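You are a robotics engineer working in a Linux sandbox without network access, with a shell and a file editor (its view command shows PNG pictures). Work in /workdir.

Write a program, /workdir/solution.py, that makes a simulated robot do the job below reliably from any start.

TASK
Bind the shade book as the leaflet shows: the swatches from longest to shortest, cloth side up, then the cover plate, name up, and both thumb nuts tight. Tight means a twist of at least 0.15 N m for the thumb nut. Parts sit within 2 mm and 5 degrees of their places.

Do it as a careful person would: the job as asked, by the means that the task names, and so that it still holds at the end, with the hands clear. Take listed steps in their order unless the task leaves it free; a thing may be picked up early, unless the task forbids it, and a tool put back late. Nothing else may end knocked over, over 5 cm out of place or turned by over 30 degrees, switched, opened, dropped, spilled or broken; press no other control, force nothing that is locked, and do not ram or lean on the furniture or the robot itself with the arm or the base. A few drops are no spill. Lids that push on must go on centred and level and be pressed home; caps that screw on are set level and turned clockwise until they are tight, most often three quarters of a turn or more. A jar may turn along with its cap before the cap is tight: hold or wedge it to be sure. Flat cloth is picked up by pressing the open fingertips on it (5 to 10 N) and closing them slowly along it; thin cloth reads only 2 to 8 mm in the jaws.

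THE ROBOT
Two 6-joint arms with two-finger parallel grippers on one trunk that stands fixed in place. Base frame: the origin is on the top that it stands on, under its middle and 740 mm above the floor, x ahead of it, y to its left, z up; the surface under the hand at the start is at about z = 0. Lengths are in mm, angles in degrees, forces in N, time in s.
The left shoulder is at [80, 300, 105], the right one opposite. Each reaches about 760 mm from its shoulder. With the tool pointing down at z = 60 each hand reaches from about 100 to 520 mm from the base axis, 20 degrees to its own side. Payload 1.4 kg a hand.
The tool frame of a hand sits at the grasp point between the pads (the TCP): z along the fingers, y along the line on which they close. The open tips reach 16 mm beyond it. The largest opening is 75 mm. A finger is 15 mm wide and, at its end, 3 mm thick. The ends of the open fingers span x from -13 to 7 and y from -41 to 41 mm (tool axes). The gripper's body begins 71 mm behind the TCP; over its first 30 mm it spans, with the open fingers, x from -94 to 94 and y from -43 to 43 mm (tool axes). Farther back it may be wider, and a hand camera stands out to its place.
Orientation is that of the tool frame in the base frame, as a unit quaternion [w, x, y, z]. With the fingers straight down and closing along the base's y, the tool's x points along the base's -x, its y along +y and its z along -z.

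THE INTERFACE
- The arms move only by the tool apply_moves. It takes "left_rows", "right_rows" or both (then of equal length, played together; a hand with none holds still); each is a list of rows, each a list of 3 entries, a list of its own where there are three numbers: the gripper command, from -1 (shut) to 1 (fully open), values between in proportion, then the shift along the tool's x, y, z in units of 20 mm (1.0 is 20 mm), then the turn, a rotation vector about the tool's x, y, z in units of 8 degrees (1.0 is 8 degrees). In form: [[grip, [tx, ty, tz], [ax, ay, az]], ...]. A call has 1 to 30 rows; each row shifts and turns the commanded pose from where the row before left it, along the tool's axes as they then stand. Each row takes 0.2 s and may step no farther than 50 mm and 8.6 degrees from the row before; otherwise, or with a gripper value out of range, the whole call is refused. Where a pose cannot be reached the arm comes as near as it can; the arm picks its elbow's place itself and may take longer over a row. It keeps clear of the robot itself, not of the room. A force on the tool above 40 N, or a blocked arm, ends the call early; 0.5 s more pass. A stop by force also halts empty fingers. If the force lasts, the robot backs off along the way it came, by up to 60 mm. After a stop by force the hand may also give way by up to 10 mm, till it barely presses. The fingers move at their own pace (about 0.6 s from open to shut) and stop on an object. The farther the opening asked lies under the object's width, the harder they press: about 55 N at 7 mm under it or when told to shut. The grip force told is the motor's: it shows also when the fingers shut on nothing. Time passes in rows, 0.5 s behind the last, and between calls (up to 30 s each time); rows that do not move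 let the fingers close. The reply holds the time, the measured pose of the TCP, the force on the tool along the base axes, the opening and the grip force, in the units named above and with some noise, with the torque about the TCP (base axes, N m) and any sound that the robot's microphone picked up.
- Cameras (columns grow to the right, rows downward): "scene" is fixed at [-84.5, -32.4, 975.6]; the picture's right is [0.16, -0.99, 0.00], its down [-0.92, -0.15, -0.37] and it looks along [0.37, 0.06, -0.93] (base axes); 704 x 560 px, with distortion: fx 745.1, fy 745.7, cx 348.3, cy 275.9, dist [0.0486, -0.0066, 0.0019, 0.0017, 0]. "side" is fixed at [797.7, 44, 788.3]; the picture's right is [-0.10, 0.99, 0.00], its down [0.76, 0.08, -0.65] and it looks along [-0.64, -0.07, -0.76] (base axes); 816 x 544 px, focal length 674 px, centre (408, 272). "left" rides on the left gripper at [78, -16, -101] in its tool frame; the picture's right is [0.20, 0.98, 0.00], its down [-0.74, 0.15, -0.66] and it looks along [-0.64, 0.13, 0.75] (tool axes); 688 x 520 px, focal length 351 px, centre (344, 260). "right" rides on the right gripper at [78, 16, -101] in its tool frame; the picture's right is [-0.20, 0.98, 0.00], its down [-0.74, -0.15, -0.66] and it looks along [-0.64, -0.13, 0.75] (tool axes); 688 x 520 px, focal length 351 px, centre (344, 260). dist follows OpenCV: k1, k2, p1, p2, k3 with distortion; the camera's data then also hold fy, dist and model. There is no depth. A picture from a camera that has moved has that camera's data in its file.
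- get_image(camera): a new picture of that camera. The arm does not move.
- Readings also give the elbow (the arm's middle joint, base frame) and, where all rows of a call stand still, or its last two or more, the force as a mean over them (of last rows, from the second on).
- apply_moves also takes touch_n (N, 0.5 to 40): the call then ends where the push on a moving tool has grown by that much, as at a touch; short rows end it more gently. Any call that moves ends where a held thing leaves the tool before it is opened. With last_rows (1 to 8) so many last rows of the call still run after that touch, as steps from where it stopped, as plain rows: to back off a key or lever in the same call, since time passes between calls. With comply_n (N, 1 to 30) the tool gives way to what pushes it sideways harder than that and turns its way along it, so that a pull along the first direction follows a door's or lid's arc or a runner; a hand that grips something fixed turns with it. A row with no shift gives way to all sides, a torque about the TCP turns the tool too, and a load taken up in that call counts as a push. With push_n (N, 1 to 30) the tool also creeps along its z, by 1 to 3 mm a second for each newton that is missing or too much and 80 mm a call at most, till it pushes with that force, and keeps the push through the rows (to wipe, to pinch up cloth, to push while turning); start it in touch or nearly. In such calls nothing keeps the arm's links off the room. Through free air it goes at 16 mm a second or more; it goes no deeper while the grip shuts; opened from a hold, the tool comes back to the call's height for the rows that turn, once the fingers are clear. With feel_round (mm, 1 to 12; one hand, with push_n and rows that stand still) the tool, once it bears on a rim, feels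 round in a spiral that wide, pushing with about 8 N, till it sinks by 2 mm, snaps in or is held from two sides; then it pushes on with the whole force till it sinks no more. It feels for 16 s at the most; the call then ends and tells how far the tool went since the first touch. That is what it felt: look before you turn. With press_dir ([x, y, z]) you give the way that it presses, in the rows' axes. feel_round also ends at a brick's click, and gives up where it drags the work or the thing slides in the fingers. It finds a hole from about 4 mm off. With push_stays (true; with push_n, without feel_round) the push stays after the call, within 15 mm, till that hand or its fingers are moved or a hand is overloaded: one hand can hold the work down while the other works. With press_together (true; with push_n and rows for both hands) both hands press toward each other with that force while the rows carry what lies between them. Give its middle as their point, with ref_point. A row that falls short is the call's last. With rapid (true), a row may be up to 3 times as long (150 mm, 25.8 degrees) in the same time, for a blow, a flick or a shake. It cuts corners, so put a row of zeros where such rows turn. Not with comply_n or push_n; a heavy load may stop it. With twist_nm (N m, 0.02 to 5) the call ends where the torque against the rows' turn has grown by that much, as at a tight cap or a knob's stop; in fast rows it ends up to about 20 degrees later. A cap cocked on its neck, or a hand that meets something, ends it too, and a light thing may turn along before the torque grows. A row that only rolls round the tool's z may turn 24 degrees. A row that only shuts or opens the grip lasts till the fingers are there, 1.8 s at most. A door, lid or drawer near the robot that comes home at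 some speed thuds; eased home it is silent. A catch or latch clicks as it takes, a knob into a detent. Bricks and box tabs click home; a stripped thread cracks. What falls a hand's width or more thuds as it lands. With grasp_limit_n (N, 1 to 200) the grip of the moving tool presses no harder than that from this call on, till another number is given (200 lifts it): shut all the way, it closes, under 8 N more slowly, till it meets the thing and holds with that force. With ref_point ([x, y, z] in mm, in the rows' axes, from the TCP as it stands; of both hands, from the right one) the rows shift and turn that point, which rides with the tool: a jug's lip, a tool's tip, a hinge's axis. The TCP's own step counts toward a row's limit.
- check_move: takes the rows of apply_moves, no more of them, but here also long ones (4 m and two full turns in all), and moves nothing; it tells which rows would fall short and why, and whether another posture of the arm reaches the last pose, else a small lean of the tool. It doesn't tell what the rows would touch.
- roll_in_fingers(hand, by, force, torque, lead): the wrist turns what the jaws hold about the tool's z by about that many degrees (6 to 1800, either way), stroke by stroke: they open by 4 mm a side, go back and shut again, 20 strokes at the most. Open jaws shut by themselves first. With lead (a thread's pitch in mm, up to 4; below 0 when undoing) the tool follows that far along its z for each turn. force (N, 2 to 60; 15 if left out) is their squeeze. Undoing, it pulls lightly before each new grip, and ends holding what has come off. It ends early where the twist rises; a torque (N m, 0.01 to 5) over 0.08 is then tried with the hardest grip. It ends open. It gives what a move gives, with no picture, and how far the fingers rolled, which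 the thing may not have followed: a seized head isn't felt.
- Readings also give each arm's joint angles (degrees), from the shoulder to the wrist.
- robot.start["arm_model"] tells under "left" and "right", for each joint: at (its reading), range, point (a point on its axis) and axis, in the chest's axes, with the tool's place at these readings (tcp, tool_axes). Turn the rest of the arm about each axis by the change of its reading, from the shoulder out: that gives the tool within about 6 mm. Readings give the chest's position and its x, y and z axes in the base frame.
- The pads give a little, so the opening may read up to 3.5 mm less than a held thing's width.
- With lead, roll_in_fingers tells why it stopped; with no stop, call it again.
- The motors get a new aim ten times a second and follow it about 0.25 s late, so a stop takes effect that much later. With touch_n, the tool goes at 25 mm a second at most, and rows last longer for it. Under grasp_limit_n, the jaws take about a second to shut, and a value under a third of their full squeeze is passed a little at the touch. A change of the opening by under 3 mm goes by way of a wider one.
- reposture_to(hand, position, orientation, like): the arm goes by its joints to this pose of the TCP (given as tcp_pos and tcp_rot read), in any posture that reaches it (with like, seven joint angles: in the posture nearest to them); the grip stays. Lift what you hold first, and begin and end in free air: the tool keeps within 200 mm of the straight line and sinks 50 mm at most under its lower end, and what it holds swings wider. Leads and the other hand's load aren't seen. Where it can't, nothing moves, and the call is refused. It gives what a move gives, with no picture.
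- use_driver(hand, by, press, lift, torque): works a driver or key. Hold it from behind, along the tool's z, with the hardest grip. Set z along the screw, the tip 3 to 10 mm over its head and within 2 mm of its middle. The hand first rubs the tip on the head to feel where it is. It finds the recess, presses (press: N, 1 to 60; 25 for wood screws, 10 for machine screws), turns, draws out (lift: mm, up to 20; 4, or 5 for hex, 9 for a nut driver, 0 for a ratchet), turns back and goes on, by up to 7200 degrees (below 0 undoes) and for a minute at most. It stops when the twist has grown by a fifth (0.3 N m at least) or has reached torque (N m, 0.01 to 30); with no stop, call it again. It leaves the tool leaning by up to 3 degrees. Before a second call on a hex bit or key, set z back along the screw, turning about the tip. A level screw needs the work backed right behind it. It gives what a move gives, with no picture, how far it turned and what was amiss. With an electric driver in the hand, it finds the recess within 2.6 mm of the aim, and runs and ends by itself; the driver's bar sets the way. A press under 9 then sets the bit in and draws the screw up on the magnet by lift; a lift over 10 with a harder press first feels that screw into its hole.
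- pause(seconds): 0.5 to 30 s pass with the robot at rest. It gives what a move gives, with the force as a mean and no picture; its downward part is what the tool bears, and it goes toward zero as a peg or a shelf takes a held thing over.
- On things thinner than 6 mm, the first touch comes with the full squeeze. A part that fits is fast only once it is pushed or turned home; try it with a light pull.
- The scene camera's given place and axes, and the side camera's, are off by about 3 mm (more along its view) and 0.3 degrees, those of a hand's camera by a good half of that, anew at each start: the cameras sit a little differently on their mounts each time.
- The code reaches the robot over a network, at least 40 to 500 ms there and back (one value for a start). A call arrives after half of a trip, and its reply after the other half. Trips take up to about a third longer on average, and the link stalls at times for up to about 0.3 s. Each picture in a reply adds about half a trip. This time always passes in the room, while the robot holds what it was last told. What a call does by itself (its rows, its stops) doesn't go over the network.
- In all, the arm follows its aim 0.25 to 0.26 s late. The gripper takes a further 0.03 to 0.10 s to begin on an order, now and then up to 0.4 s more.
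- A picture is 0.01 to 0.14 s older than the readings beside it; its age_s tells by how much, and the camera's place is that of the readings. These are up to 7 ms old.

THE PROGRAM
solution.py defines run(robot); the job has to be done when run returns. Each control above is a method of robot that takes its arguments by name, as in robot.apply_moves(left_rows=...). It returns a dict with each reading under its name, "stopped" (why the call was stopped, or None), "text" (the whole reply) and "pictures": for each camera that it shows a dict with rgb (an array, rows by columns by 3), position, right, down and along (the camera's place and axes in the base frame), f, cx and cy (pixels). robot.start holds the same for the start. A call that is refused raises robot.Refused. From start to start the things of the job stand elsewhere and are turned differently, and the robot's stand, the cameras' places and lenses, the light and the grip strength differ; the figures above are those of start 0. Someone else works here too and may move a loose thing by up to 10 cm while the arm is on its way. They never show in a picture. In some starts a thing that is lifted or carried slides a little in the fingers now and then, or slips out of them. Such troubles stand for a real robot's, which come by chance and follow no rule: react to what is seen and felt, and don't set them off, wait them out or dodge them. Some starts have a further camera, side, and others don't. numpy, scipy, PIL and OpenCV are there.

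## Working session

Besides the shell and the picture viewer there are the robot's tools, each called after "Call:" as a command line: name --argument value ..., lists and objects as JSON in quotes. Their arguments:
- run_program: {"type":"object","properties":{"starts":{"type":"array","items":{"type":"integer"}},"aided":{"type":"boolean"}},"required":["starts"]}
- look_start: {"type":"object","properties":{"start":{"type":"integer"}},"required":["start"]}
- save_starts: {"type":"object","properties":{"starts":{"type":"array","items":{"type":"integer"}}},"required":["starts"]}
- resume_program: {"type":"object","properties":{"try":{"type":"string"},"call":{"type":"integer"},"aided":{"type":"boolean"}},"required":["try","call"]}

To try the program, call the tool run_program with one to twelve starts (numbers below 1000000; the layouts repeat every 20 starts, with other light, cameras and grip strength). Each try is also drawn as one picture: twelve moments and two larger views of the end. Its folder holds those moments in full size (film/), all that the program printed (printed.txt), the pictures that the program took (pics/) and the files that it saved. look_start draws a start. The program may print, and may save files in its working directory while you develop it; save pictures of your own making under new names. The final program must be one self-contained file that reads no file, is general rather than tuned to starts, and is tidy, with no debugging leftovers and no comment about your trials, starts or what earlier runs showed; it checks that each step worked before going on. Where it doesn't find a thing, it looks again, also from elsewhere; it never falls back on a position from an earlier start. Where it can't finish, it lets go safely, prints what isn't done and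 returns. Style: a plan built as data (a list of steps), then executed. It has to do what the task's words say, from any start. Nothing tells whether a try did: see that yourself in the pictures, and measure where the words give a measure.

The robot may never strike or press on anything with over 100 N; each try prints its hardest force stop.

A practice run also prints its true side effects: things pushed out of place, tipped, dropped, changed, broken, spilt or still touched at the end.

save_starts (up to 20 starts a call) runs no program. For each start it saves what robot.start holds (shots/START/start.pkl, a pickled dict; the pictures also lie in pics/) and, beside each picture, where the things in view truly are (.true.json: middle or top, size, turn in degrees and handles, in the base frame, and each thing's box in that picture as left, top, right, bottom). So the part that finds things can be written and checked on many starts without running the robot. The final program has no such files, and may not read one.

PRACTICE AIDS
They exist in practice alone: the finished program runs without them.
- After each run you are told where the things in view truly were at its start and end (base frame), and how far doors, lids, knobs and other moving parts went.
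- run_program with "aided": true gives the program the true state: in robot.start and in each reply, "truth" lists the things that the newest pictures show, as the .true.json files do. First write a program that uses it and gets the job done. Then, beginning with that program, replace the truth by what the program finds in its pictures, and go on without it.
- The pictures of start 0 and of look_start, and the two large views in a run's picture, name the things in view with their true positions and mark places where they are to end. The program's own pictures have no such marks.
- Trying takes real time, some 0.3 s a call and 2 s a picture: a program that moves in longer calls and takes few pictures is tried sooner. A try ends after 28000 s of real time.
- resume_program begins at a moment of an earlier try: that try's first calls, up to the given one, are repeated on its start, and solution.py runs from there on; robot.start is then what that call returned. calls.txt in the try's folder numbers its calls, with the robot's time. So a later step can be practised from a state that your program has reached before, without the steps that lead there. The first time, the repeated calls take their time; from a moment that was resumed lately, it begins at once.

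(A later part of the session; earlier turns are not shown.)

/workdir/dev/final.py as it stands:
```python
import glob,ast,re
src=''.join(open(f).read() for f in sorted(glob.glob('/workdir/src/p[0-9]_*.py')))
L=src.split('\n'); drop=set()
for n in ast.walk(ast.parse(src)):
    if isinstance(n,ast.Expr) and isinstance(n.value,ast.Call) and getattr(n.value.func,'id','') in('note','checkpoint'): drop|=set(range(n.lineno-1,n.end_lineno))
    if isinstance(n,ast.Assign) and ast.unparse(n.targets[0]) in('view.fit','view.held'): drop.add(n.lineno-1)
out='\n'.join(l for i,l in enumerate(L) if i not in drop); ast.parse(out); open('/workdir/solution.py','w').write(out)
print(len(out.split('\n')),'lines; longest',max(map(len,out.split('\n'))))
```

```bash
cd /workdir; python3 dev/final.py; sed -n 1,520p solution.py
```

```text
1923 lines; longest 138
"""Binds the shade book: seven swatches and the cover go on the two posts, then both nuts are screwed tight.

The parts are known by their shapes and colours. The scene camera finds them; the hand cameras, fitted to the
parts' edges, tell where the hands truly are. Lengths are in mm, angles in degrees unless they are joint vectors.
"""
import collections
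import contextlib
import functools
import heapq
import itertools

import cv2
import numpy as np
from scipy.linalg import block_diag
from scipy.optimize import linprog
from scipy.spatial.transform import Rotation

# The plates in binding order, with their lengths. A plate's frame lies on its top face, midway between
# the holes, with x toward the head end; the back's frame lies likewise between the posts. A nut's frame
# lies in the middle of its head, with z away from the collar. The board's frame lies in the middle of its top.
LENGTH = {'blue': 238, 'red': 216, 'green': 194, 'black': 172, 'yellow': 150, 'pink': 128, 'teal': 106, 'cover': 84}
THICKNESS = {name: 4.0 if name == 'cover' else 3.0 for name in LENGTH}
HEAD, HALF_WIDTH, HOLE_X, HOLE_RADIUS = 42.0, 28.0, 26.0, 2.85
BOARD_TOP, RISER_HEIGHT, BACK_THICKNESS, POST_HEIGHT = 11.0, 9.0, 12.0, 34.0
NUT_RADIUS, NUT_TOP, NUT_BOTTOM, COLLAR_RADIUS, BORE_RADIUS = 12.35, 5.0, 9.0, 6.9, 2.75
# The board's fittings: a cradle for the back, and a pair of risers for each plate.
CRADLE = 74.0
RISERS = {'blue': (-3, -190), 'red': (8, 280), 'green': (19, 100), 'black': (65, 190), 'yellow': (76, -100),
          'pink': (-84, -100), 'teal': (-93, 190), 'cover': (84, -280)}
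WALL = 640.0  # the table ends at a wall, this far to the right of the board's middle
FINGER_END = 14.7
UP = np.array([0.0, 0.0, 1.0])


class Trouble(Exception):
    """A step did not work out; it may be tried again."""


class Stopped(Trouble):
    """The robot ended a move early."""


def rot(v):
    return cv2.Rodrigues(np.asarray(v, float))[0]


def rotvec(R):
    return Rotation.from_matrix(R).as_rotvec()


def unit(v):
    return np.asarray(v, float) / (np.linalg.norm(v) + 1e-12)


def angle(a, b):
    return float(np.degrees(np.arccos(np.clip(unit(a) @ unit(b), -1, 1))))


def pose(R=np.eye(3), t=(0, 0, 0)):
    T = np.eye(4)
    T[:3, :3], T[:3, 3] = R, t
    return T


def inv(T):
    return pose(T[:3, :3].T, -T[:3, :3].T @ T[:3, 3])


def carry(T, X):
    return np.asarray(X, float) @ T[:3, :3].T + T[:3, 3]


def level(x, y, z, yaw=0.0):
    return pose(rot(UP * np.radians(yaw)), (x, y, z))


def raised(T, dz):
    return pose(t=UP * dz) @ T


def moved(T, step, pivot):
    """T shifted by step[:3] and turned by the rotation vector step[3:] about the pivot."""
    R = rot(step[3:])
    return pose(R, pivot + step[:3] - R @ pivot) @ T


def motion(A, B, pivot):
    """The step that moves A to B."""
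    M = B @ inv(A)
    return np.r_[carry(M, pivot) - pivot, rotvec(M[:3, :3])]


def spread(sigmas, axes=np.eye(3), lever=(0, 0, 0)):
    """The covariance of a small motion, from how far it may go along the axes and turn about them, at a lever's end."""
    both = np.kron(np.eye(2), axes)
    both[:3, 3:] = np.cross(axes.T, lever).T
    return both @ np.diag(np.r_[sigmas[:3], np.radians(sigmas[3:])] ** 2) @ both.T


def backed(T, distance):
    return T @ pose(t=-UP * distance)


def outside(over):
    """The distance from a box, given how far the points lie beyond its faces; below zero inside."""
    return np.linalg.norm(np.maximum(over, 0), axis=-1) + np.minimum(over.max(-1), 0)


def yaw_of(T):
    return float(np.degrees(np.arctan2(T[1, 0], T[0, 0])))


def tilt_of(T):
    return angle(T[:3, 2], UP)


def bearing_of(v):
    return float(np.degrees(np.arctan2(v[1], v[0])))


def heading_of(tool):
    return float(np.degrees(np.arctan2(-tool[0, 1], tool[1, 1])))


def hand_axes(heading, lean):
    """Fingers down with the camera behind them; lean swings the fingertips forward about the closing line."""
    return rot(UP * np.radians(heading)) @ rot([0, -np.radians(lean), 0]) @ np.diag([-1.0, 1.0, -1.0])


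class Chain:
    """An arm's kinematics, from the model that the robot gives."""
    JOINTS = [0, 1, 3, 4, 5, 6]

    def __init__(self, model, chest):
        self.at = np.radians(model['at'])[self.JOINTS]
        self.limits = np.radians(model['range'])[self.JOINTS] + np.radians([3, -3])
        self.limits[2, 0] = np.radians(30)
        self.points = np.array(model['point'])[self.JOINTS] + chest
        self.axes = np.array([unit(a) for a in np.array(model['axis'])[self.JOINTS]])
        self.tool = pose(Rotation.from_matrix(np.array(model['tool_axes']).T).as_matrix(), np.add(model['tcp'], chest))
        self.foot = self.points[0, :2]

    def forward(self, q):
        """The tool's pose, its Jacobian and the joints' places."""
        R, t, axes, points = np.eye(3), np.zeros(3), np.empty((6, 3)), np.empty((6, 3))
        for i in range(6):
            axes[i], points[i] = R @ self.axes[i], R @ self.points[i] + t
            R = R @ rot(self.axes[i] * (q[i] - self.at[i]))
            t = points[i] - R @ self.points[i]
        T = pose(R, t) @ self.tool
        return T, np.vstack([np.cross(axes, T[:3, 3] - points).T, axes.T]), points

    def solve(self, T, near=None, leaning=False):
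        """The joint angles for a tool pose, or None where it is out of reach; if need be and allowed, the tool leans."""
        if near is None:
            wrist = carry(T, [-45, 0, -165])[:2] - self.foot
            bearing = np.arctan2(wrist[1], wrist[0])
            roll = (np.radians(heading_of(T)) - bearing + np.pi) % (2 * np.pi) - np.pi
            near = np.array([bearing * self.axes[0, 2], 0.2, 1.7, 1.0, np.pi / 2, roll * np.sign(self.axes[5, 2])])
        q, weight = np.clip(near, *self.limits.T), np.array([1, 1, 1, 200, 200, 200.0])
        for _ in range(25):
            now, J, _ = self.forward(q)
            error = np.r_[T[:3, 3] - now[:3, 3], rotvec(T[:3, :3] @ now[:3, :3].T)] * weight
            if np.linalg.norm(error) < 0.03:
                return q
            J = J * weight[:, None]
            step = np.linalg.solve(J.T @ J + 16 * np.eye(6), J.T @ error)
            q = np.clip(q + step * min(1, 0.5 / np.abs(step).max()), *self.limits.T)
        if leaning:
            about = unit(np.cross([*(T[:2, 3] - self.foot), 0], UP))
            for lean in np.radians(np.arange(1.5, 16, 1.5)):
                q = self.solve(pose(rot(about * lean) @ T[:3, :3], T[:3, 3]), near)
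                if q is not None:
                    return q
        return None

    def solve_place(self, point, q):
        """The joint angles that bring the tool to a point with the wrist left as it is, or None."""
        for _ in range(25):
            now, J, _ = self.forward(q)
            error, J = point - now[:3, 3], J[:3] * [1, 1, 1, 0, 0, 0]
            if np.linalg.norm(error) < 0.1:
                return q
            q = np.clip(q + np.linalg.solve(J.T @ J + 16 * np.eye(6), J.T @ error), *self.limits.T)
        return None


# ---------------------------------------------------------------- seeing

# Each surface's log(R/G), log(B/G) and log brightness, and how far these spread.
COLOURS = {
    'blue': ((-0.10, 0.31, 4.28), (0.10, 0.11, 0.35)), 'red': ((0.66, 0.10, 4.45), (0.14, 0.10, 0.35)),
    'green': ((-0.19, -0.31, 5.05), (0.09, 0.11, 0.35)), 'black': ((0.01, 0.0, 4.25), (0.07, 0.07, 0.35)),
    'yellow': ((0.24, -0.78, 4.85), (0.09, 0.17, 0.35)), 'pink': ((0.39, 0.11, 5.05), (0.11, 0.08, 0.35)),
    'teal': ((-0.63, 0.02, 4.60), (0.16, 0.09, 0.35)), 'white': ((0.04, -0.05, 5.42), (0.06, 0.07, 0.22)),
    'back': ((0.44, -0.27, 4.50), (0.13, 0.12, 0.40)), 'wood': ((0.16, -0.34, 5.00), (0.07, 0.12, 0.45)),
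    'table': ((0.10, -0.11, 4.80), (0.06, 0.07, 0.40)), 'brass': ((0.30, -1.00, 4.55), (0.16, 0.22, 0.70)),
    'riser': ((0.31, -0.45, 4.90), (0.09, 0.13, 0.35)), 'bore': ((0.50, -0.80, 3.50), (0.25, 0.45, 0.45)),
    'finger': ((0.04, -0.02, 4.10), (0.09, 0.08, 0.40)), 'gleam': ((0.02, -0.45, 5.45), (0.05, 0.30, 0.15))}
CLASS = {None: -1, **{name: i for i, name in enumerate(COLOURS)}}
MEAN, SPREAD = (np.array([c[i] for c in COLOURS.values()], np.float32) for i in (0, 1))
GLARE = 5.45  # the log brightness from which colours fade to white


def feature(rgb):
    f = np.log(rgb.astype(np.float32) + 12)
    return np.stack([f[..., 0] - f[..., 1], f[..., 2] - f[..., 1], f.mean(-1)], -1)


def likeness(features, k):
    """How well colours fit a surface's; what may gleam may as well show as plain brass, and glare may burn out wood."""
    like = 1 / (1 + ((((features - MEAN[k]) / SPREAD[k]) ** 2).sum(-1) / 6) ** 2)
    if np.any(k == CLASS['gleam']):
        return np.maximum(like, likeness(features, CLASS['brass']) * (k == CLASS['gleam']))
    return np.maximum(like, 0.5 * ((features[..., 2] > GLARE) & np.isin(k, (CLASS['wood'], CLASS['riser']))))


class View:
    """A picture with its camera; `free` marks the pixels that the robot does not cover, `legible` those not lost in glare."""

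    def __init__(self, picture):
        self.rgb = np.asarray(picture['rgb']).astype(np.float32)
        axes = np.array([picture['right'], picture['down'], picture['along']], float).T
        self.T = pose(Rotation.from_matrix(axes).as_matrix(), picture['position'])
        self.f = np.array([picture['f'], picture.get('fy', picture['f'])], float)
        self.c = np.array([picture['cx'], picture['cy']], float) - 0.5
        self.dist = np.array(picture.get('dist', np.zeros(5)), float)
        self.free = np.ones(self.rgb.shape[:2], np.uint8)
        self.legible = cv2.dilate((feature(self.rgb)[..., 2] < GLARE).astype(np.uint8), np.ones((9, 9), np.uint8))
        self.pivot = self.eye

    @property
    def eye(self):
        return self.T[:3, 3].copy()

    def pixels(self, Y):
        z = np.maximum(Y[..., 2], 1.0)
        x, y = Y[..., 0] / z, Y[..., 1] / z
        if self.dist.any():
            k1, k2, p1, p2, k3 = self.dist
            r = np.minimum(x * x + y * y, 2)
            g = 1 + r * (k1 + r * (k2 + r * k3))
            x, y = x * g + 2 * p1 * x * y + p2 * (r + 2 * x * x), y * g + p1 * (r + 2 * y * y) + 2 * p2 * x * y
        return np.clip(np.stack([x, y], -1) * self.f + self.c, -2e4, 2e4)

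    def project(self, X):
        return self.pixels(carry(inv(self.T), X))

    def ray(self, u):
        K = np.array([[self.f[0], 0, self.c[0]], [0, self.f[1], self.c[1]], [0, 0, 1]])
        return self.T[:3, :3] @ unit([*cv2.undistortPoints(np.array([[u]], float), K, self.dist)[0, 0], 1])

    def shows(self, X, where=1):
        Y = carry(inv(self.T), X)
        u, (h, w) = self.pixels(Y), self.free.shape
        within = (Y[..., 2] > 25) & (u > 3).all(-1) & (u < [w - 4, h - 4]).all(-1)
        return within & ((self.free & where)[np.clip(u[..., 1], 0, h - 1).astype(int), np.clip(u[..., 0], 0, w - 1).astype(int)] > 0)

    def sample(self, u):
        u = u.astype(np.float32)
        return cv2.remap(self.rgb, u[..., 0], u[..., 1], cv2.INTER_LINEAR, borderMode=cv2.BORDER_REPLICATE)

    def cover(self, X):
        cv2.fillConvexPoly(self.free, cv2.convexHull(np.round(self.project(X)).astype(np.int32)), 0)

    def cover_gripper(self, tool, gap):
        finger = np.array([(8, -1.2, 16.5), (8, 4.2, 16.5), (-7, -1.2, 17), (-7, 4.2, 17), (-62, -1.2, -52),
                           (8, 8, -8), (8, 36, -52), (8, -1.2, -62), (8, 36, -62), (-62, 30, -62)])
        for side in (-1, 1):
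            self.cover(carry(tool, (finger + [0, gap / 2, 0]) * [1, side, 1]))
        self.free[int(self.project(carry(tool, [6, 0, -56]))[1]):] = 0


# An edge point is a row: place, direction, way to the inside, inside colour, outside colour, and whether
# it counts only as an outline (where the face below it is turned away from the camera).
def line(a, b, inward, inside, around=None, step=4.0, outline=False):
    a, b = np.array(a, float), np.array(b, float)
    length = np.linalg.norm(b - a)
    n = max(2, int((length - 2) / step))
    return [[*(a + unit(b - a) * (1 + (i + 0.5) * (length - 2) / n)), *unit(b - a), *inward,
             CLASS[inside], CLASS[around], outline] for i in range(n)]


def hole(x, z, radius, around, within=None):
    return [[x + radius * c, radius * s, z, -s, c, 0, c, s, 0, CLASS[around], CLASS[within], 0]
            for c, s in ((np.cos(a), np.sin(a)) for a in np.arange(12) * np.pi / 6)]


def rectangle(x0, x1, y0, y1, z, colour, step, outline=False):
    corners = [(x0, y0, z), (x1, y0, z), (x1, y1, z), (x0, y1, z)]
    return [row for a, b in zip(corners, corners[1:] + corners[:1])
            for row in line(a, b, np.cross(UP, unit(np.subtract(b, a))), colour, None, step, outline)]


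def patch(x0, x1, y0, y1, z, colour, step=8.0):
    xs, ys = (np.linspace(a, b, 2 * max(1, round((b - a) / step)) + 1)[1::2] for a, b in ((x0, x1), (y0, y1)))
    return [[x, y, z, CLASS[colour]] for x in xs for y in ys]


class Body:
    """A rigid thing: its edge points, coloured surface points, enclosing boxes and pose."""

    def __init__(self, name, edges, patches=(), boxes=()):
        self.name, self.T, self.landmark = name, np.eye(4), True
        self.edges = np.array(edges, float).reshape(-1, 12)
        self.patches = np.array(patches, float).reshape(-1, 4)
        self.boxes = np.array(boxes, float).reshape(-1, 6)

    @property
    def pivot(self):
        return self.T[:3, 3].copy()

    def edges_from(self, eye):
        E = self.edges
        return E[(E[:, 11] == 0) | (((eye - E[:, :3]) * E[:, 6:9]).sum(1) > 0)]


class Plate(Body):
    width = 2 * HALF_WIDTH

    def __init__(self, name):
        self.thickness, self.tail, self.middle = THICKNESS[name], HEAD - LENGTH[name], HEAD - LENGTH[name] / 2
        w = HALF_WIDTH
        bands = [(self.tail, HEAD, 'white')] if name == 'cover' else [
            (self.tail, -34, name), (-34, -20, 'white'), (-20, 20, name), (20, HEAD, 'white')]
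        edges, patches = [], []
        for i, (a, b, colour) in enumerate(bands):
            patches += patch(a, b, -w, w, 0, colour)
            for side in (-1, 1):
                edges += line((a, side * w, 0), (b, side * w, 0), (0, -side, 0), colour, outline=colour == 'white')
            edges += line((a, -w, 0), (a, w, 0), (1, 0, 0), colour, bands[i - 1][2] if i else None, outline=name == 'cover')
        edges += line((HEAD, -w, 0), (HEAD, w, 0), (-1, 0, 0), 'white', outline=True)
        for x in (-HOLE_X, HOLE_X):
            edges += hole(x, 0, HOLE_RADIUS, 'white')
        super().__init__(name, edges, patches, [[self.tail, -w, -self.thickness, HEAD, w, 0]])

    def underside(self):
        return carry(self.T, [(x, y, -self.thickness) for x in np.linspace(self.tail, HEAD, 29) for y in np.linspace(-27, 27, 13)])

    def shows_its_colour(self, view):
        """Whether the picture shows, where the plate lies, its own colour rather than another plate's."""
        colours = [CLASS.get(name, CLASS['white']) for name in LENGTH]
        own = CLASS.get(self.name, CLASS['white'])
        X = carry(self.T, self.patches[self.patches[:, 3] == own, :3])
        features = feature(view.sample(view.project(X)[None]))[0, view.shows(X)]
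        return max(colours, key=lambda k: likeness(features, k).sum()) == own

    def tipped(self, T, roll, pitch):
        """The pose T turned about the plate's middle."""
        return T @ moved(np.eye(4), np.radians([0, 0, 0, roll, pitch, 0]), np.array([self.middle, 0, 0]))


class Back(Body):
    def __init__(self):
        super().__init__('back', [], patch(-209, 51, -35, 35, 0, 'back'), [[-209, -35, -BACK_THICKNESS, 51, 35, 0]])


class Posts(Body):
    """The bright threaded ends of both posts, in the back's frame."""

    def __init__(self):
        super().__init__('posts', [], [], [[x - 2.5, -2.5, 0, x + 2.5, 2.5, POST_HEIGHT] for x in (-HOLE_X, HOLE_X)])

    def edges_from(self, eye):
        rows = []
        for x in (-HOLE_X, HOLE_X):
            centre = np.array([x, 0, POST_HEIGHT - 2.5])
            sight = unit(centre - eye)
            across = unit(np.cross(sight, UP))
            for side in (-1, 1):
                for dz in np.arange(-7.5, -2, 0.75):
                    rows.append([*(centre + dz * UP + side * 2.43 * across), *UP, *(-side * across), CLASS['brass'], -1, 0])
            for a in np.linspace(-0.7, 0.7, 9):
                out = np.cross(across, sight) * np.cos(a) + across * np.sin(a)
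                rows.append([*(centre + 2.9 * out), *np.cross(out, sight), *-out, CLASS['brass'], -1, 0])
        return np.array(rows)


class Board(Body):
    def __init__(self):
        edges = rectangle(-159.8, 159.8, -329.8, 329.8, 0, 'wood', 6)
        boxes = [[-160, -330, -BOARD_TOP, 160, 330, 0], [-120, -44, 0, 110, 44, 7], [-144, -20, 0, 134, 20, 7]]
        for name, (x, y) in RISERS.items():
            for middle in (x - LENGTH[name] / 2 + 18.6, x + LENGTH[name] / 2 - 13.3):
                edges += rectangle(middle - 5, middle + 5, y - 16, y + 16, RISER_HEIGHT, 'riser', 2.6)
                boxes.append([middle - 5, y - 16, 0, middle + 5, y + 16, RISER_HEIGHT])
        around = [(-200, -165, -330, 330), (-160, 160, -380, -335), (-160, 160, 335, 380)]
        super().__init__('board', edges, patch(-160, 160, -330, 330, 0, 'wood', 12)
                         + [p for area in around for p in patch(*area, -BOARD_TOP, 'table', 12)], boxes)

    def cradle(self):
        return self.T @ pose(t=(CRADLE, 0, BACK_THICKNESS))

    def risers(self, plate):
        x, y = RISERS[plate.name]
        return self.T @ pose(t=(x + LENGTH[plate.name] / 2 - HEAD, y, RISER_HEIGHT + plate.thickness))


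class Nut(Body):
    PARTS = ((NUT_RADIUS, -NUT_TOP, NUT_TOP), (COLLAR_RADIUS, -NUT_BOTTOM, -NUT_TOP))
    width = 2 * NUT_RADIUS

    def __init__(self):
        super().__init__('nut', [], [], [[-11.5, -11.5, -NUT_TOP, 11.5, 11.5, NUT_TOP]])
        self.landmark, self.askew, self.misses = False, False, []
        self.turned, self.twist, self.torques = 0.0, 0.0, [0.08]

    @staticmethod
    def rest(tilt):
        """How high the middle of the head lies over the floor at this tilt."""
        c, s = np.cos(np.radians(tilt)), abs(np.sin(np.radians(tilt)))
        return max(r * s - z * c for r, *ends in Nut.PARTS for z in ends)

    def edges_from(self, eye):
        """The outline as seen from the eye, and the bore."""
        rows = []
        for (r, z0, z1), (other, low, high) in zip(self.PARTS, self.PARTS[::-1]):
            a = np.linspace(0, 2 * np.pi, int(3 * r), endpoint=False)
            out = np.stack([np.cos(a), np.sin(a), 0 * a], 1)
            points = [np.c_[r * out + z * UP, np.cross(UP, out)][(out @ eye > r) != (sign * (eye[2] - z) > 0)]
                      for z, sign in ((z0, -1), (z1, 1))]
            if np.hypot(*eye[:2]) > 3 * r:
                for a in np.arctan2(eye[1], eye[0]) + np.array([-1, 1]) * np.arccos(r / np.hypot(*eye[:2])):
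                    points.append([[r * np.cos(a), r * np.sin(a), z, 0, 0, 1] for z in np.arange(z0 + 1, z1, 2)])
            E = np.vstack(points)
            sight = E[:, None, :3] + np.linspace(-25, 25, 41)[:, None] * unit(eye)
            E = E[~((np.hypot(sight[..., 0], sight[..., 1]) < other + 0.5)
                    & (np.abs(sight[..., 2] - (low + high) / 2) < (high - low) / 2 + 0.3)).any(1)]
            rows.append(np.c_[E, (UP * (z0 + z1) / 2 - E[:, :3]) / r, np.tile([CLASS['gleam'], -1, 0], (len(E), 1))])
        if abs(unit(eye)[2]) > 0.4:
            rows.append(hole(0, NUT_TOP if eye[2] > 0 else -NUT_BOTTOM, BORE_RADIUS, 'gleam', 'bore'))
        return np.vstack(rows)


class Fingertips(Body):
    """The outlines of both fingertips, in the tool's frame."""

    def __init__(self, gap):
        edges = []
        for s in (-1, 1):
            y = s * gap / 2
            for a, b, inward in (((5.5, y + s * 2.7, 14.7), (5.9, y + s * 6.4, -7.3), (0, -s, 0)),
                                 ((5.5, y, 14.7), (-6.3, y, 14.8), (0, s, 0)),
                                 ((-6.3, y, 14.8), (-26.3, y, -10.2), (0, s, 0)),
                                 ((5.5, y, 14.7), (5.5, y + s * 2.7, 14.7), (-0.7, 0, -0.7))):
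                edges += line(a, b, inward, 'finger', step=2)
        super().__init__('fingertips', edges)


def hidden(X, eye, bodies, own=None, margin=0.0):
    """Which of the points lie behind another body."""
    out, grow = np.zeros(len(X), bool), np.array([margin, margin, 0])
    for body in bodies:
        if body is not own and len(body.boxes):
            start = carry(inv(body.T), X)[:, None]
            ray = carry(inv(body.T), eye) - start
            ray[np.abs(ray) < 1e-6] = 1e-6
            a, b = (body.boxes[:, :3] - grow - start) / ray, (body.boxes[:, 3:] + grow - start) / ray
            out |= (np.maximum(np.minimum(a, b).max(2), 4e-3) < np.minimum(np.maximum(a, b).min(2), 1)).any(1)
    return out


def room(X, bodies):
    """Each point's distance from the nearest of the bodies; below zero inside one."""
    out = np.full(len(X), np.inf)
    for body in bodies:
        if len(body.boxes):
            Y, boxes = carry(inv(body.T), X).T.copy()[:, None], body.boxes.T[..., None].copy()
            out = np.minimum(out, outside(np.maximum(boxes[:3] - Y, Y - boxes[3:]).T).min(1))
    return out


def floor_under(point, bodies):
    """The height of the highest surface at a point of the table."""
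    z = np.arange(60.0, 0, -0.5)
    inside = room(np.c_[np.tile(point[:2], (len(z), 1)), z], bodies) < 0.01
    return z[inside.argmax()] if inside.any() else 0.0


def visible_edges(view, body, bodies):
    E = body.edges_from(carry(inv(body.T), view.eye))
    E = E[view.shows(carry(body.T, E[:, :3]), view.legible)]
    return E[~hidden(carry(body.T, E[:, :3]), view.eye, bodies, body, 1.5)]


def find_edges(view, body, E, reach):
    """Searches across each edge point for the edge in the picture; gives its place, its normal and a weight."""
    u, ahead, inner = (view.project(carry(body.T, E[:, :3] + d)) for d in (0, E[:, 3:6], E[:, 6:9]))
    along = (ahead - u) / (np.linalg.norm(ahead - u, axis=1)[:, None] + 1e-9)
    normal = along[:, ::-1] * [-1, 1]
    normal *= -np.sign(((inner - u) * normal).sum(1))[:, None]
    s = np.arange(-reach - 3, reach + 3.01, 0.5)
    probe = u[:, None] + s[None, :, None] * normal[:, None]
    profile = sum(view.sample(probe + k * along[:, None]) for k in (-1, 0, 1)) / 3
    features, inside, around = feature(profile), E[:, 9:10].astype(int), E[:, 10:11].astype(int)
    slope, s = np.linalg.norm(profile[:, 7:-5] - profile[:, 5:-7], axis=2), s[6:-6]
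    beyond = features[:, 11:-1]
    match = likeness(features[:, 1:-11], inside) * np.where(
        around < 0, 1 - 0.7 * likeness(beyond, inside), likeness(beyond, around))
    match[:, 1:-1] *= (slope[:, 1:-1] >= slope[:, :-2]) & (slope[:, 1:-1] > slope[:, 2:])
    match[:, [0, -1]] = 0
    k = np.clip((np.sqrt(slope) * match * (1 - 0.4 * (s / reach) ** 2)).argmax(1), 1, len(s) - 2)
    i = np.arange(len(E))
    a, b, c = slope[i, k - 1], slope[i, k], slope[i, k + 1]
    offset = s[k] + 0.25 * np.clip((a - c) / np.minimum(a - 2 * b + c, -1e-3), -1, 1)
    return u + offset[:, None] * normal, normal, np.clip((b - 5) / 20, 0, 1) * np.clip(match[i, k] * 2.5 - 0.25, 0, 1)


class Fit:
    """Moves what is loose until the edges of the used bodies lie on the picture's.

    `loose` maps the view, a body or a tuple of bodies that move as one to the covariance of its motion;
    `bodies` are those that may be in the way; each round searches as many pixels as `reaches` says.
    `step` is a motion to begin with, and afterwards the one found.
    """

    def __init__(self, view, bodies, used, loose, reaches, step=0.0):
        groups = [key if isinstance(key, tuple) else (key,) for key in loose]
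        starts, pivots = [[thing.T.copy() for thing in group] for group in groups], [group[0].pivot for group in groups]
        prior = block_diag(*(np.linalg.inv(covariance) for covariance in loose.values()))
```

```bash
cd /workdir; for s in 136 139; do echo == $s; grep -v "CHECK " runs/028_start$s/out.txt | grep -n -B14 -A8 "made out" | cut -c1-220; done
```

```text
== 136
198-[341|p51|653s]   look r  [ 243.8 -326.    49.6] d [ 1.5 -0.1  0.6] [ 0.1 -0.2 -0.1] sd [0.29 0.33 0.29] boa154/171 blu0/24 red3/18 gre9/13
199-[341|p51|653s] nut 0.87 [ 245.38 -310.08   11.79] 139.94 81.0
200-[342|p51|653s] grasp 255.95 right [ 245.86 -307.03   22.13] lean 30.0 heading -99.0 bank 0.0 pinch [ 2.5  0.  10.5] 42.0 own 72.18842013696838 free 2.702417184031204 hover [-16.     0.   -27.71]
201-[346|p52|670s]   look r  [ 245.4 -306.    51.1] d [ 0.8  0.3 -1.3] [ 0.  -0.2 -0.1] sd [0.63 0.62 0.5 ] boa39/39
202-[346|p52|670s] nut 0.63 [ 245.44 -308.65   11.13] 30.75 -98.9
203-[347|p52|670s] grasp 149.35 right [ 244.2  -316.58   19.85] lean 15.0 heading 81.1 bank 0.0 pinch [-5.5  0.  10.5] 42.0 own 71.83651686324976 free 2.0307051768220026 hover [  0.   0. -32.]
204-[351|p53|691s]   look r  [ 242.  -324.9   50.5] d [ 0.9 -0.9  0.6] [ 0.1 -0.2 -0.2] sd [0.29 0.36 0.35] boa123/132
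205-[351|p53|691s] nut 0.73 [ 247.21 -307.42   12.74] 54.88 -112.31
206-[352|p53|691s] grasp 155.17 right [ 246.22 -312.2    22.67] lean 5.0 heading 52.69 bank 12.0 pinch [-3.5  0.  10.5] 42.0 own 87.63830920888554 free 1.7800274114937935 hover [  0.   0. -32.]
207-[355|p54|702s]   look r  [ 250.2 -319.1   51.8] d [ 2.6 -0.6 -0.5] [ 0.1 -0.2 -0.1] sd [0.25 0.45 0.72] boa110/130 blu20/21
208-[355|p54|702s] nut 0.8 [ 245.92 -308.88   11.32] 30.1 -94.56
209-[356|p54|702s] grasp 140.06 right [ 245.38 -315.73   19.99] lean 20.0 heading 85.44 bank 0.0 pinch [-3.5  0.  10.5] 42.0 own 68.85091863353975 free 2.717028378610462 hover [  0.   0. -32.]
210-[359|p55|714s]   look r  [ 244.1 -327.2   49.5] d [ 0.9 -0.7  0.5] [ 0.1 -0.2 -0.2] sd [0.29 0.35 0.3 ] boa149/169 blu0/21 red2/15
211-[359|p55|714s] nut 0.87 [ 245.64 -310.12   11.82] 140.77 81.88
212:[359|p55|714s] TROUBLE fasten ('near',) the nut cannot be made out for sure
213-[360|p55|721s] CHECKPOINT 360 clear
214-[360|p55|721s] sweeps near [('right', 15, 120), ('right', 20, 120), ('right', 25, 120), ('right', 30, 120), ('left', 15, 120), ('left', 20, 120), ('left', 25, 120), ('left', 30, 120)]
215-[361|p56|721s] nut spot [ 246.34 -308.67    9.  ] 456.5
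216-[364|p57|728s]   look r  [ 245.  -308.7   77.2] d [ 0.3  0.5 -0.1] [ 0. -0. -0.] sd [0.43 0.26 0.48] boa47/52
217-[364|p57|728s] nut 0.95 [ 245.65 -308.47   11.15] 29.45 -94.41
218-[365|p57|728s] grasp 116.75 right [ 245.12 -315.33   19.81] lean 20.0 heading 85.59 bank 0.0 pinch [-3.5  0.  10.5] 42.0 own 68.40336324250856 free 2.3331036019329128 hover [  0.   0. -32.]
219-[369|p58|739s]   look r  [ 244.6 -325.7   50.5] d [ 0.8 -0.3  0.5] [-0.  -0.2 -0.1] sd [0.29 0.32 0.28] boa146/170 blu0/27 red4/21 gre11/16
220-[369|p58|739s] nut 0.87 [ 245.55 -309.99   11.71] 141.34 81.72
== 139
188-[327|p48|717s]   look r UNSURE [ 319.2 -275.4   51.1] d [-0.1 -0.5 -0.6] [-0.  -0.2  0.2] sd [0.79 0.66 0.66] boa46/151
189-[327|p48|717s] nut 0.98 [ 313.27 -258.82   11.44] 36.82 -84.62
190-[328|p48|717s] grasp 116.01 right [ 313.91 -265.67   20.11] lean 20.0 heading 95.38 bank 0.0 pinch [-3.5  0.  10.5] 42.0 own 139.3441313022655 free 2.267257090018534 hover [  0.   0. -32.]
191-[331|p49|724s]   look r  [ 317.4 -278.6   48.9] d [ 2.8 -1.9 -0.2] [-0.2 -0.8 -0.3] sd [0.53 0.22 0.19] boa139/178 blu0/30 red0/24 gre10/18
192-[331|p49|724s] nut 0.86 [ 315.45 -259.96   12.73] 130.3 97.89
193-[332|p49|724s] grasp 231.39 right [ 315.   -256.72   20.96] lean 38.0 heading -82.11 bank 0.0 pinch [2.5 0.  8.5] 42.0 own 133.4242255272069 free 2.7063479376447033 hover [-16.     0.   -27.71]
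194-[336|p50|742s]   look r  [ 314.5 -252.4   48.7] d [ 0.2  0.9 -1.8] [ 0.  -0.5 -0.2] sd [1.08 0.85 0.5 ] boa41/52
195-[336|p50|742s] nut 0.75 [ 313.64 -264.54   10.09] 9.06 18.01
196-[337|p50|742s] grasp 37.46 right [ 315.81 -266.96   22.41] lean 20.0 heading 78.01 bank 12.0 pinch [ 2.5  0.  12.5] 42.0 own 153.0391883932807 free 1.92450938684971 hover [  0.  -0. -32.]
197-[341|p51|759s]   look r  [ 320.3 -279.7   48.8] d [ 1.6  0.1 -0.9] [-0.1 -0.5 -0. ] sd [0.61 0.37 0.35] boa118/153 blu0/10
198-[341|p51|759s] nut 0.9 [ 314.71 -259.84   12.66] 130.7 94.59
199-[342|p51|759s] grasp 240.67 right [ 314.55 -257.76   21.27] lean 30.0 heading -85.41 bank 0.0 pinch [2.5 0.  8.5] 42.0 own 134.24743448153967 free 4.298419102483624 hover [ -8.28  -0.   -30.91]
200-[346|p52|776s]   look r  [ 312.9 -250.2   48.9] d [ 0.2  0.5 -1.1] [ 0.  -0.4 -0.2] sd [0.82 0.65 0.48] boa45/55
201-[346|p52|776s] nut 0.81 [ 314.25 -263.4    10.64] 19.59 -55.38
202:[346|p52|776s] TROUBLE fasten ('near',) the nut cannot be made out for sure
203-[347|p52|783s] CHECKPOINT 347 clear
204-[347|p52|783s] sweeps near [('right', 20, 100), ('right', 25, 120), ('right', 30, 120), ('left', 15, 120), ('left', 20, 120), ('left', 25, 120), ('left', 30, 120)]
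205-[348|p53|783s] nut spot [ 316.12 -258.17    9.  ] 386.26
206-[351|p54|791s]   look r  [ 296.4 -262.2   72.1] d [-0.1  0.2 -0.5] [-0.   0.2 -0.2] sd [0.77 0.23 0.62] boa91/98
207-[351|p54|791s] nut 0.79 [ 314.53 -258.87   12.64] 85.25 -52.22
208-[352|p54|791s] grasp 149.85 right [ 315.93 -264.55   23.79] lean -32.0 heading -52.22 bank 12.0 pinch [-1.5  0.  12.5] 42.0 own 120.56115543892773 free 1.9035148806325068 hover [  0.  -0. -32.]
209-[355|p55|801s]   look r  [ 322.8 -280.7   49. ] d [1.  0.5 1.1] [ 0.1 -0.2  0.3] sd [0.31 0.17 0.6 ] boa101/105
210-[355|p55|801s] nut 0.98 [ 315.16 -259.43   12.82] 49.45 -77.26
```

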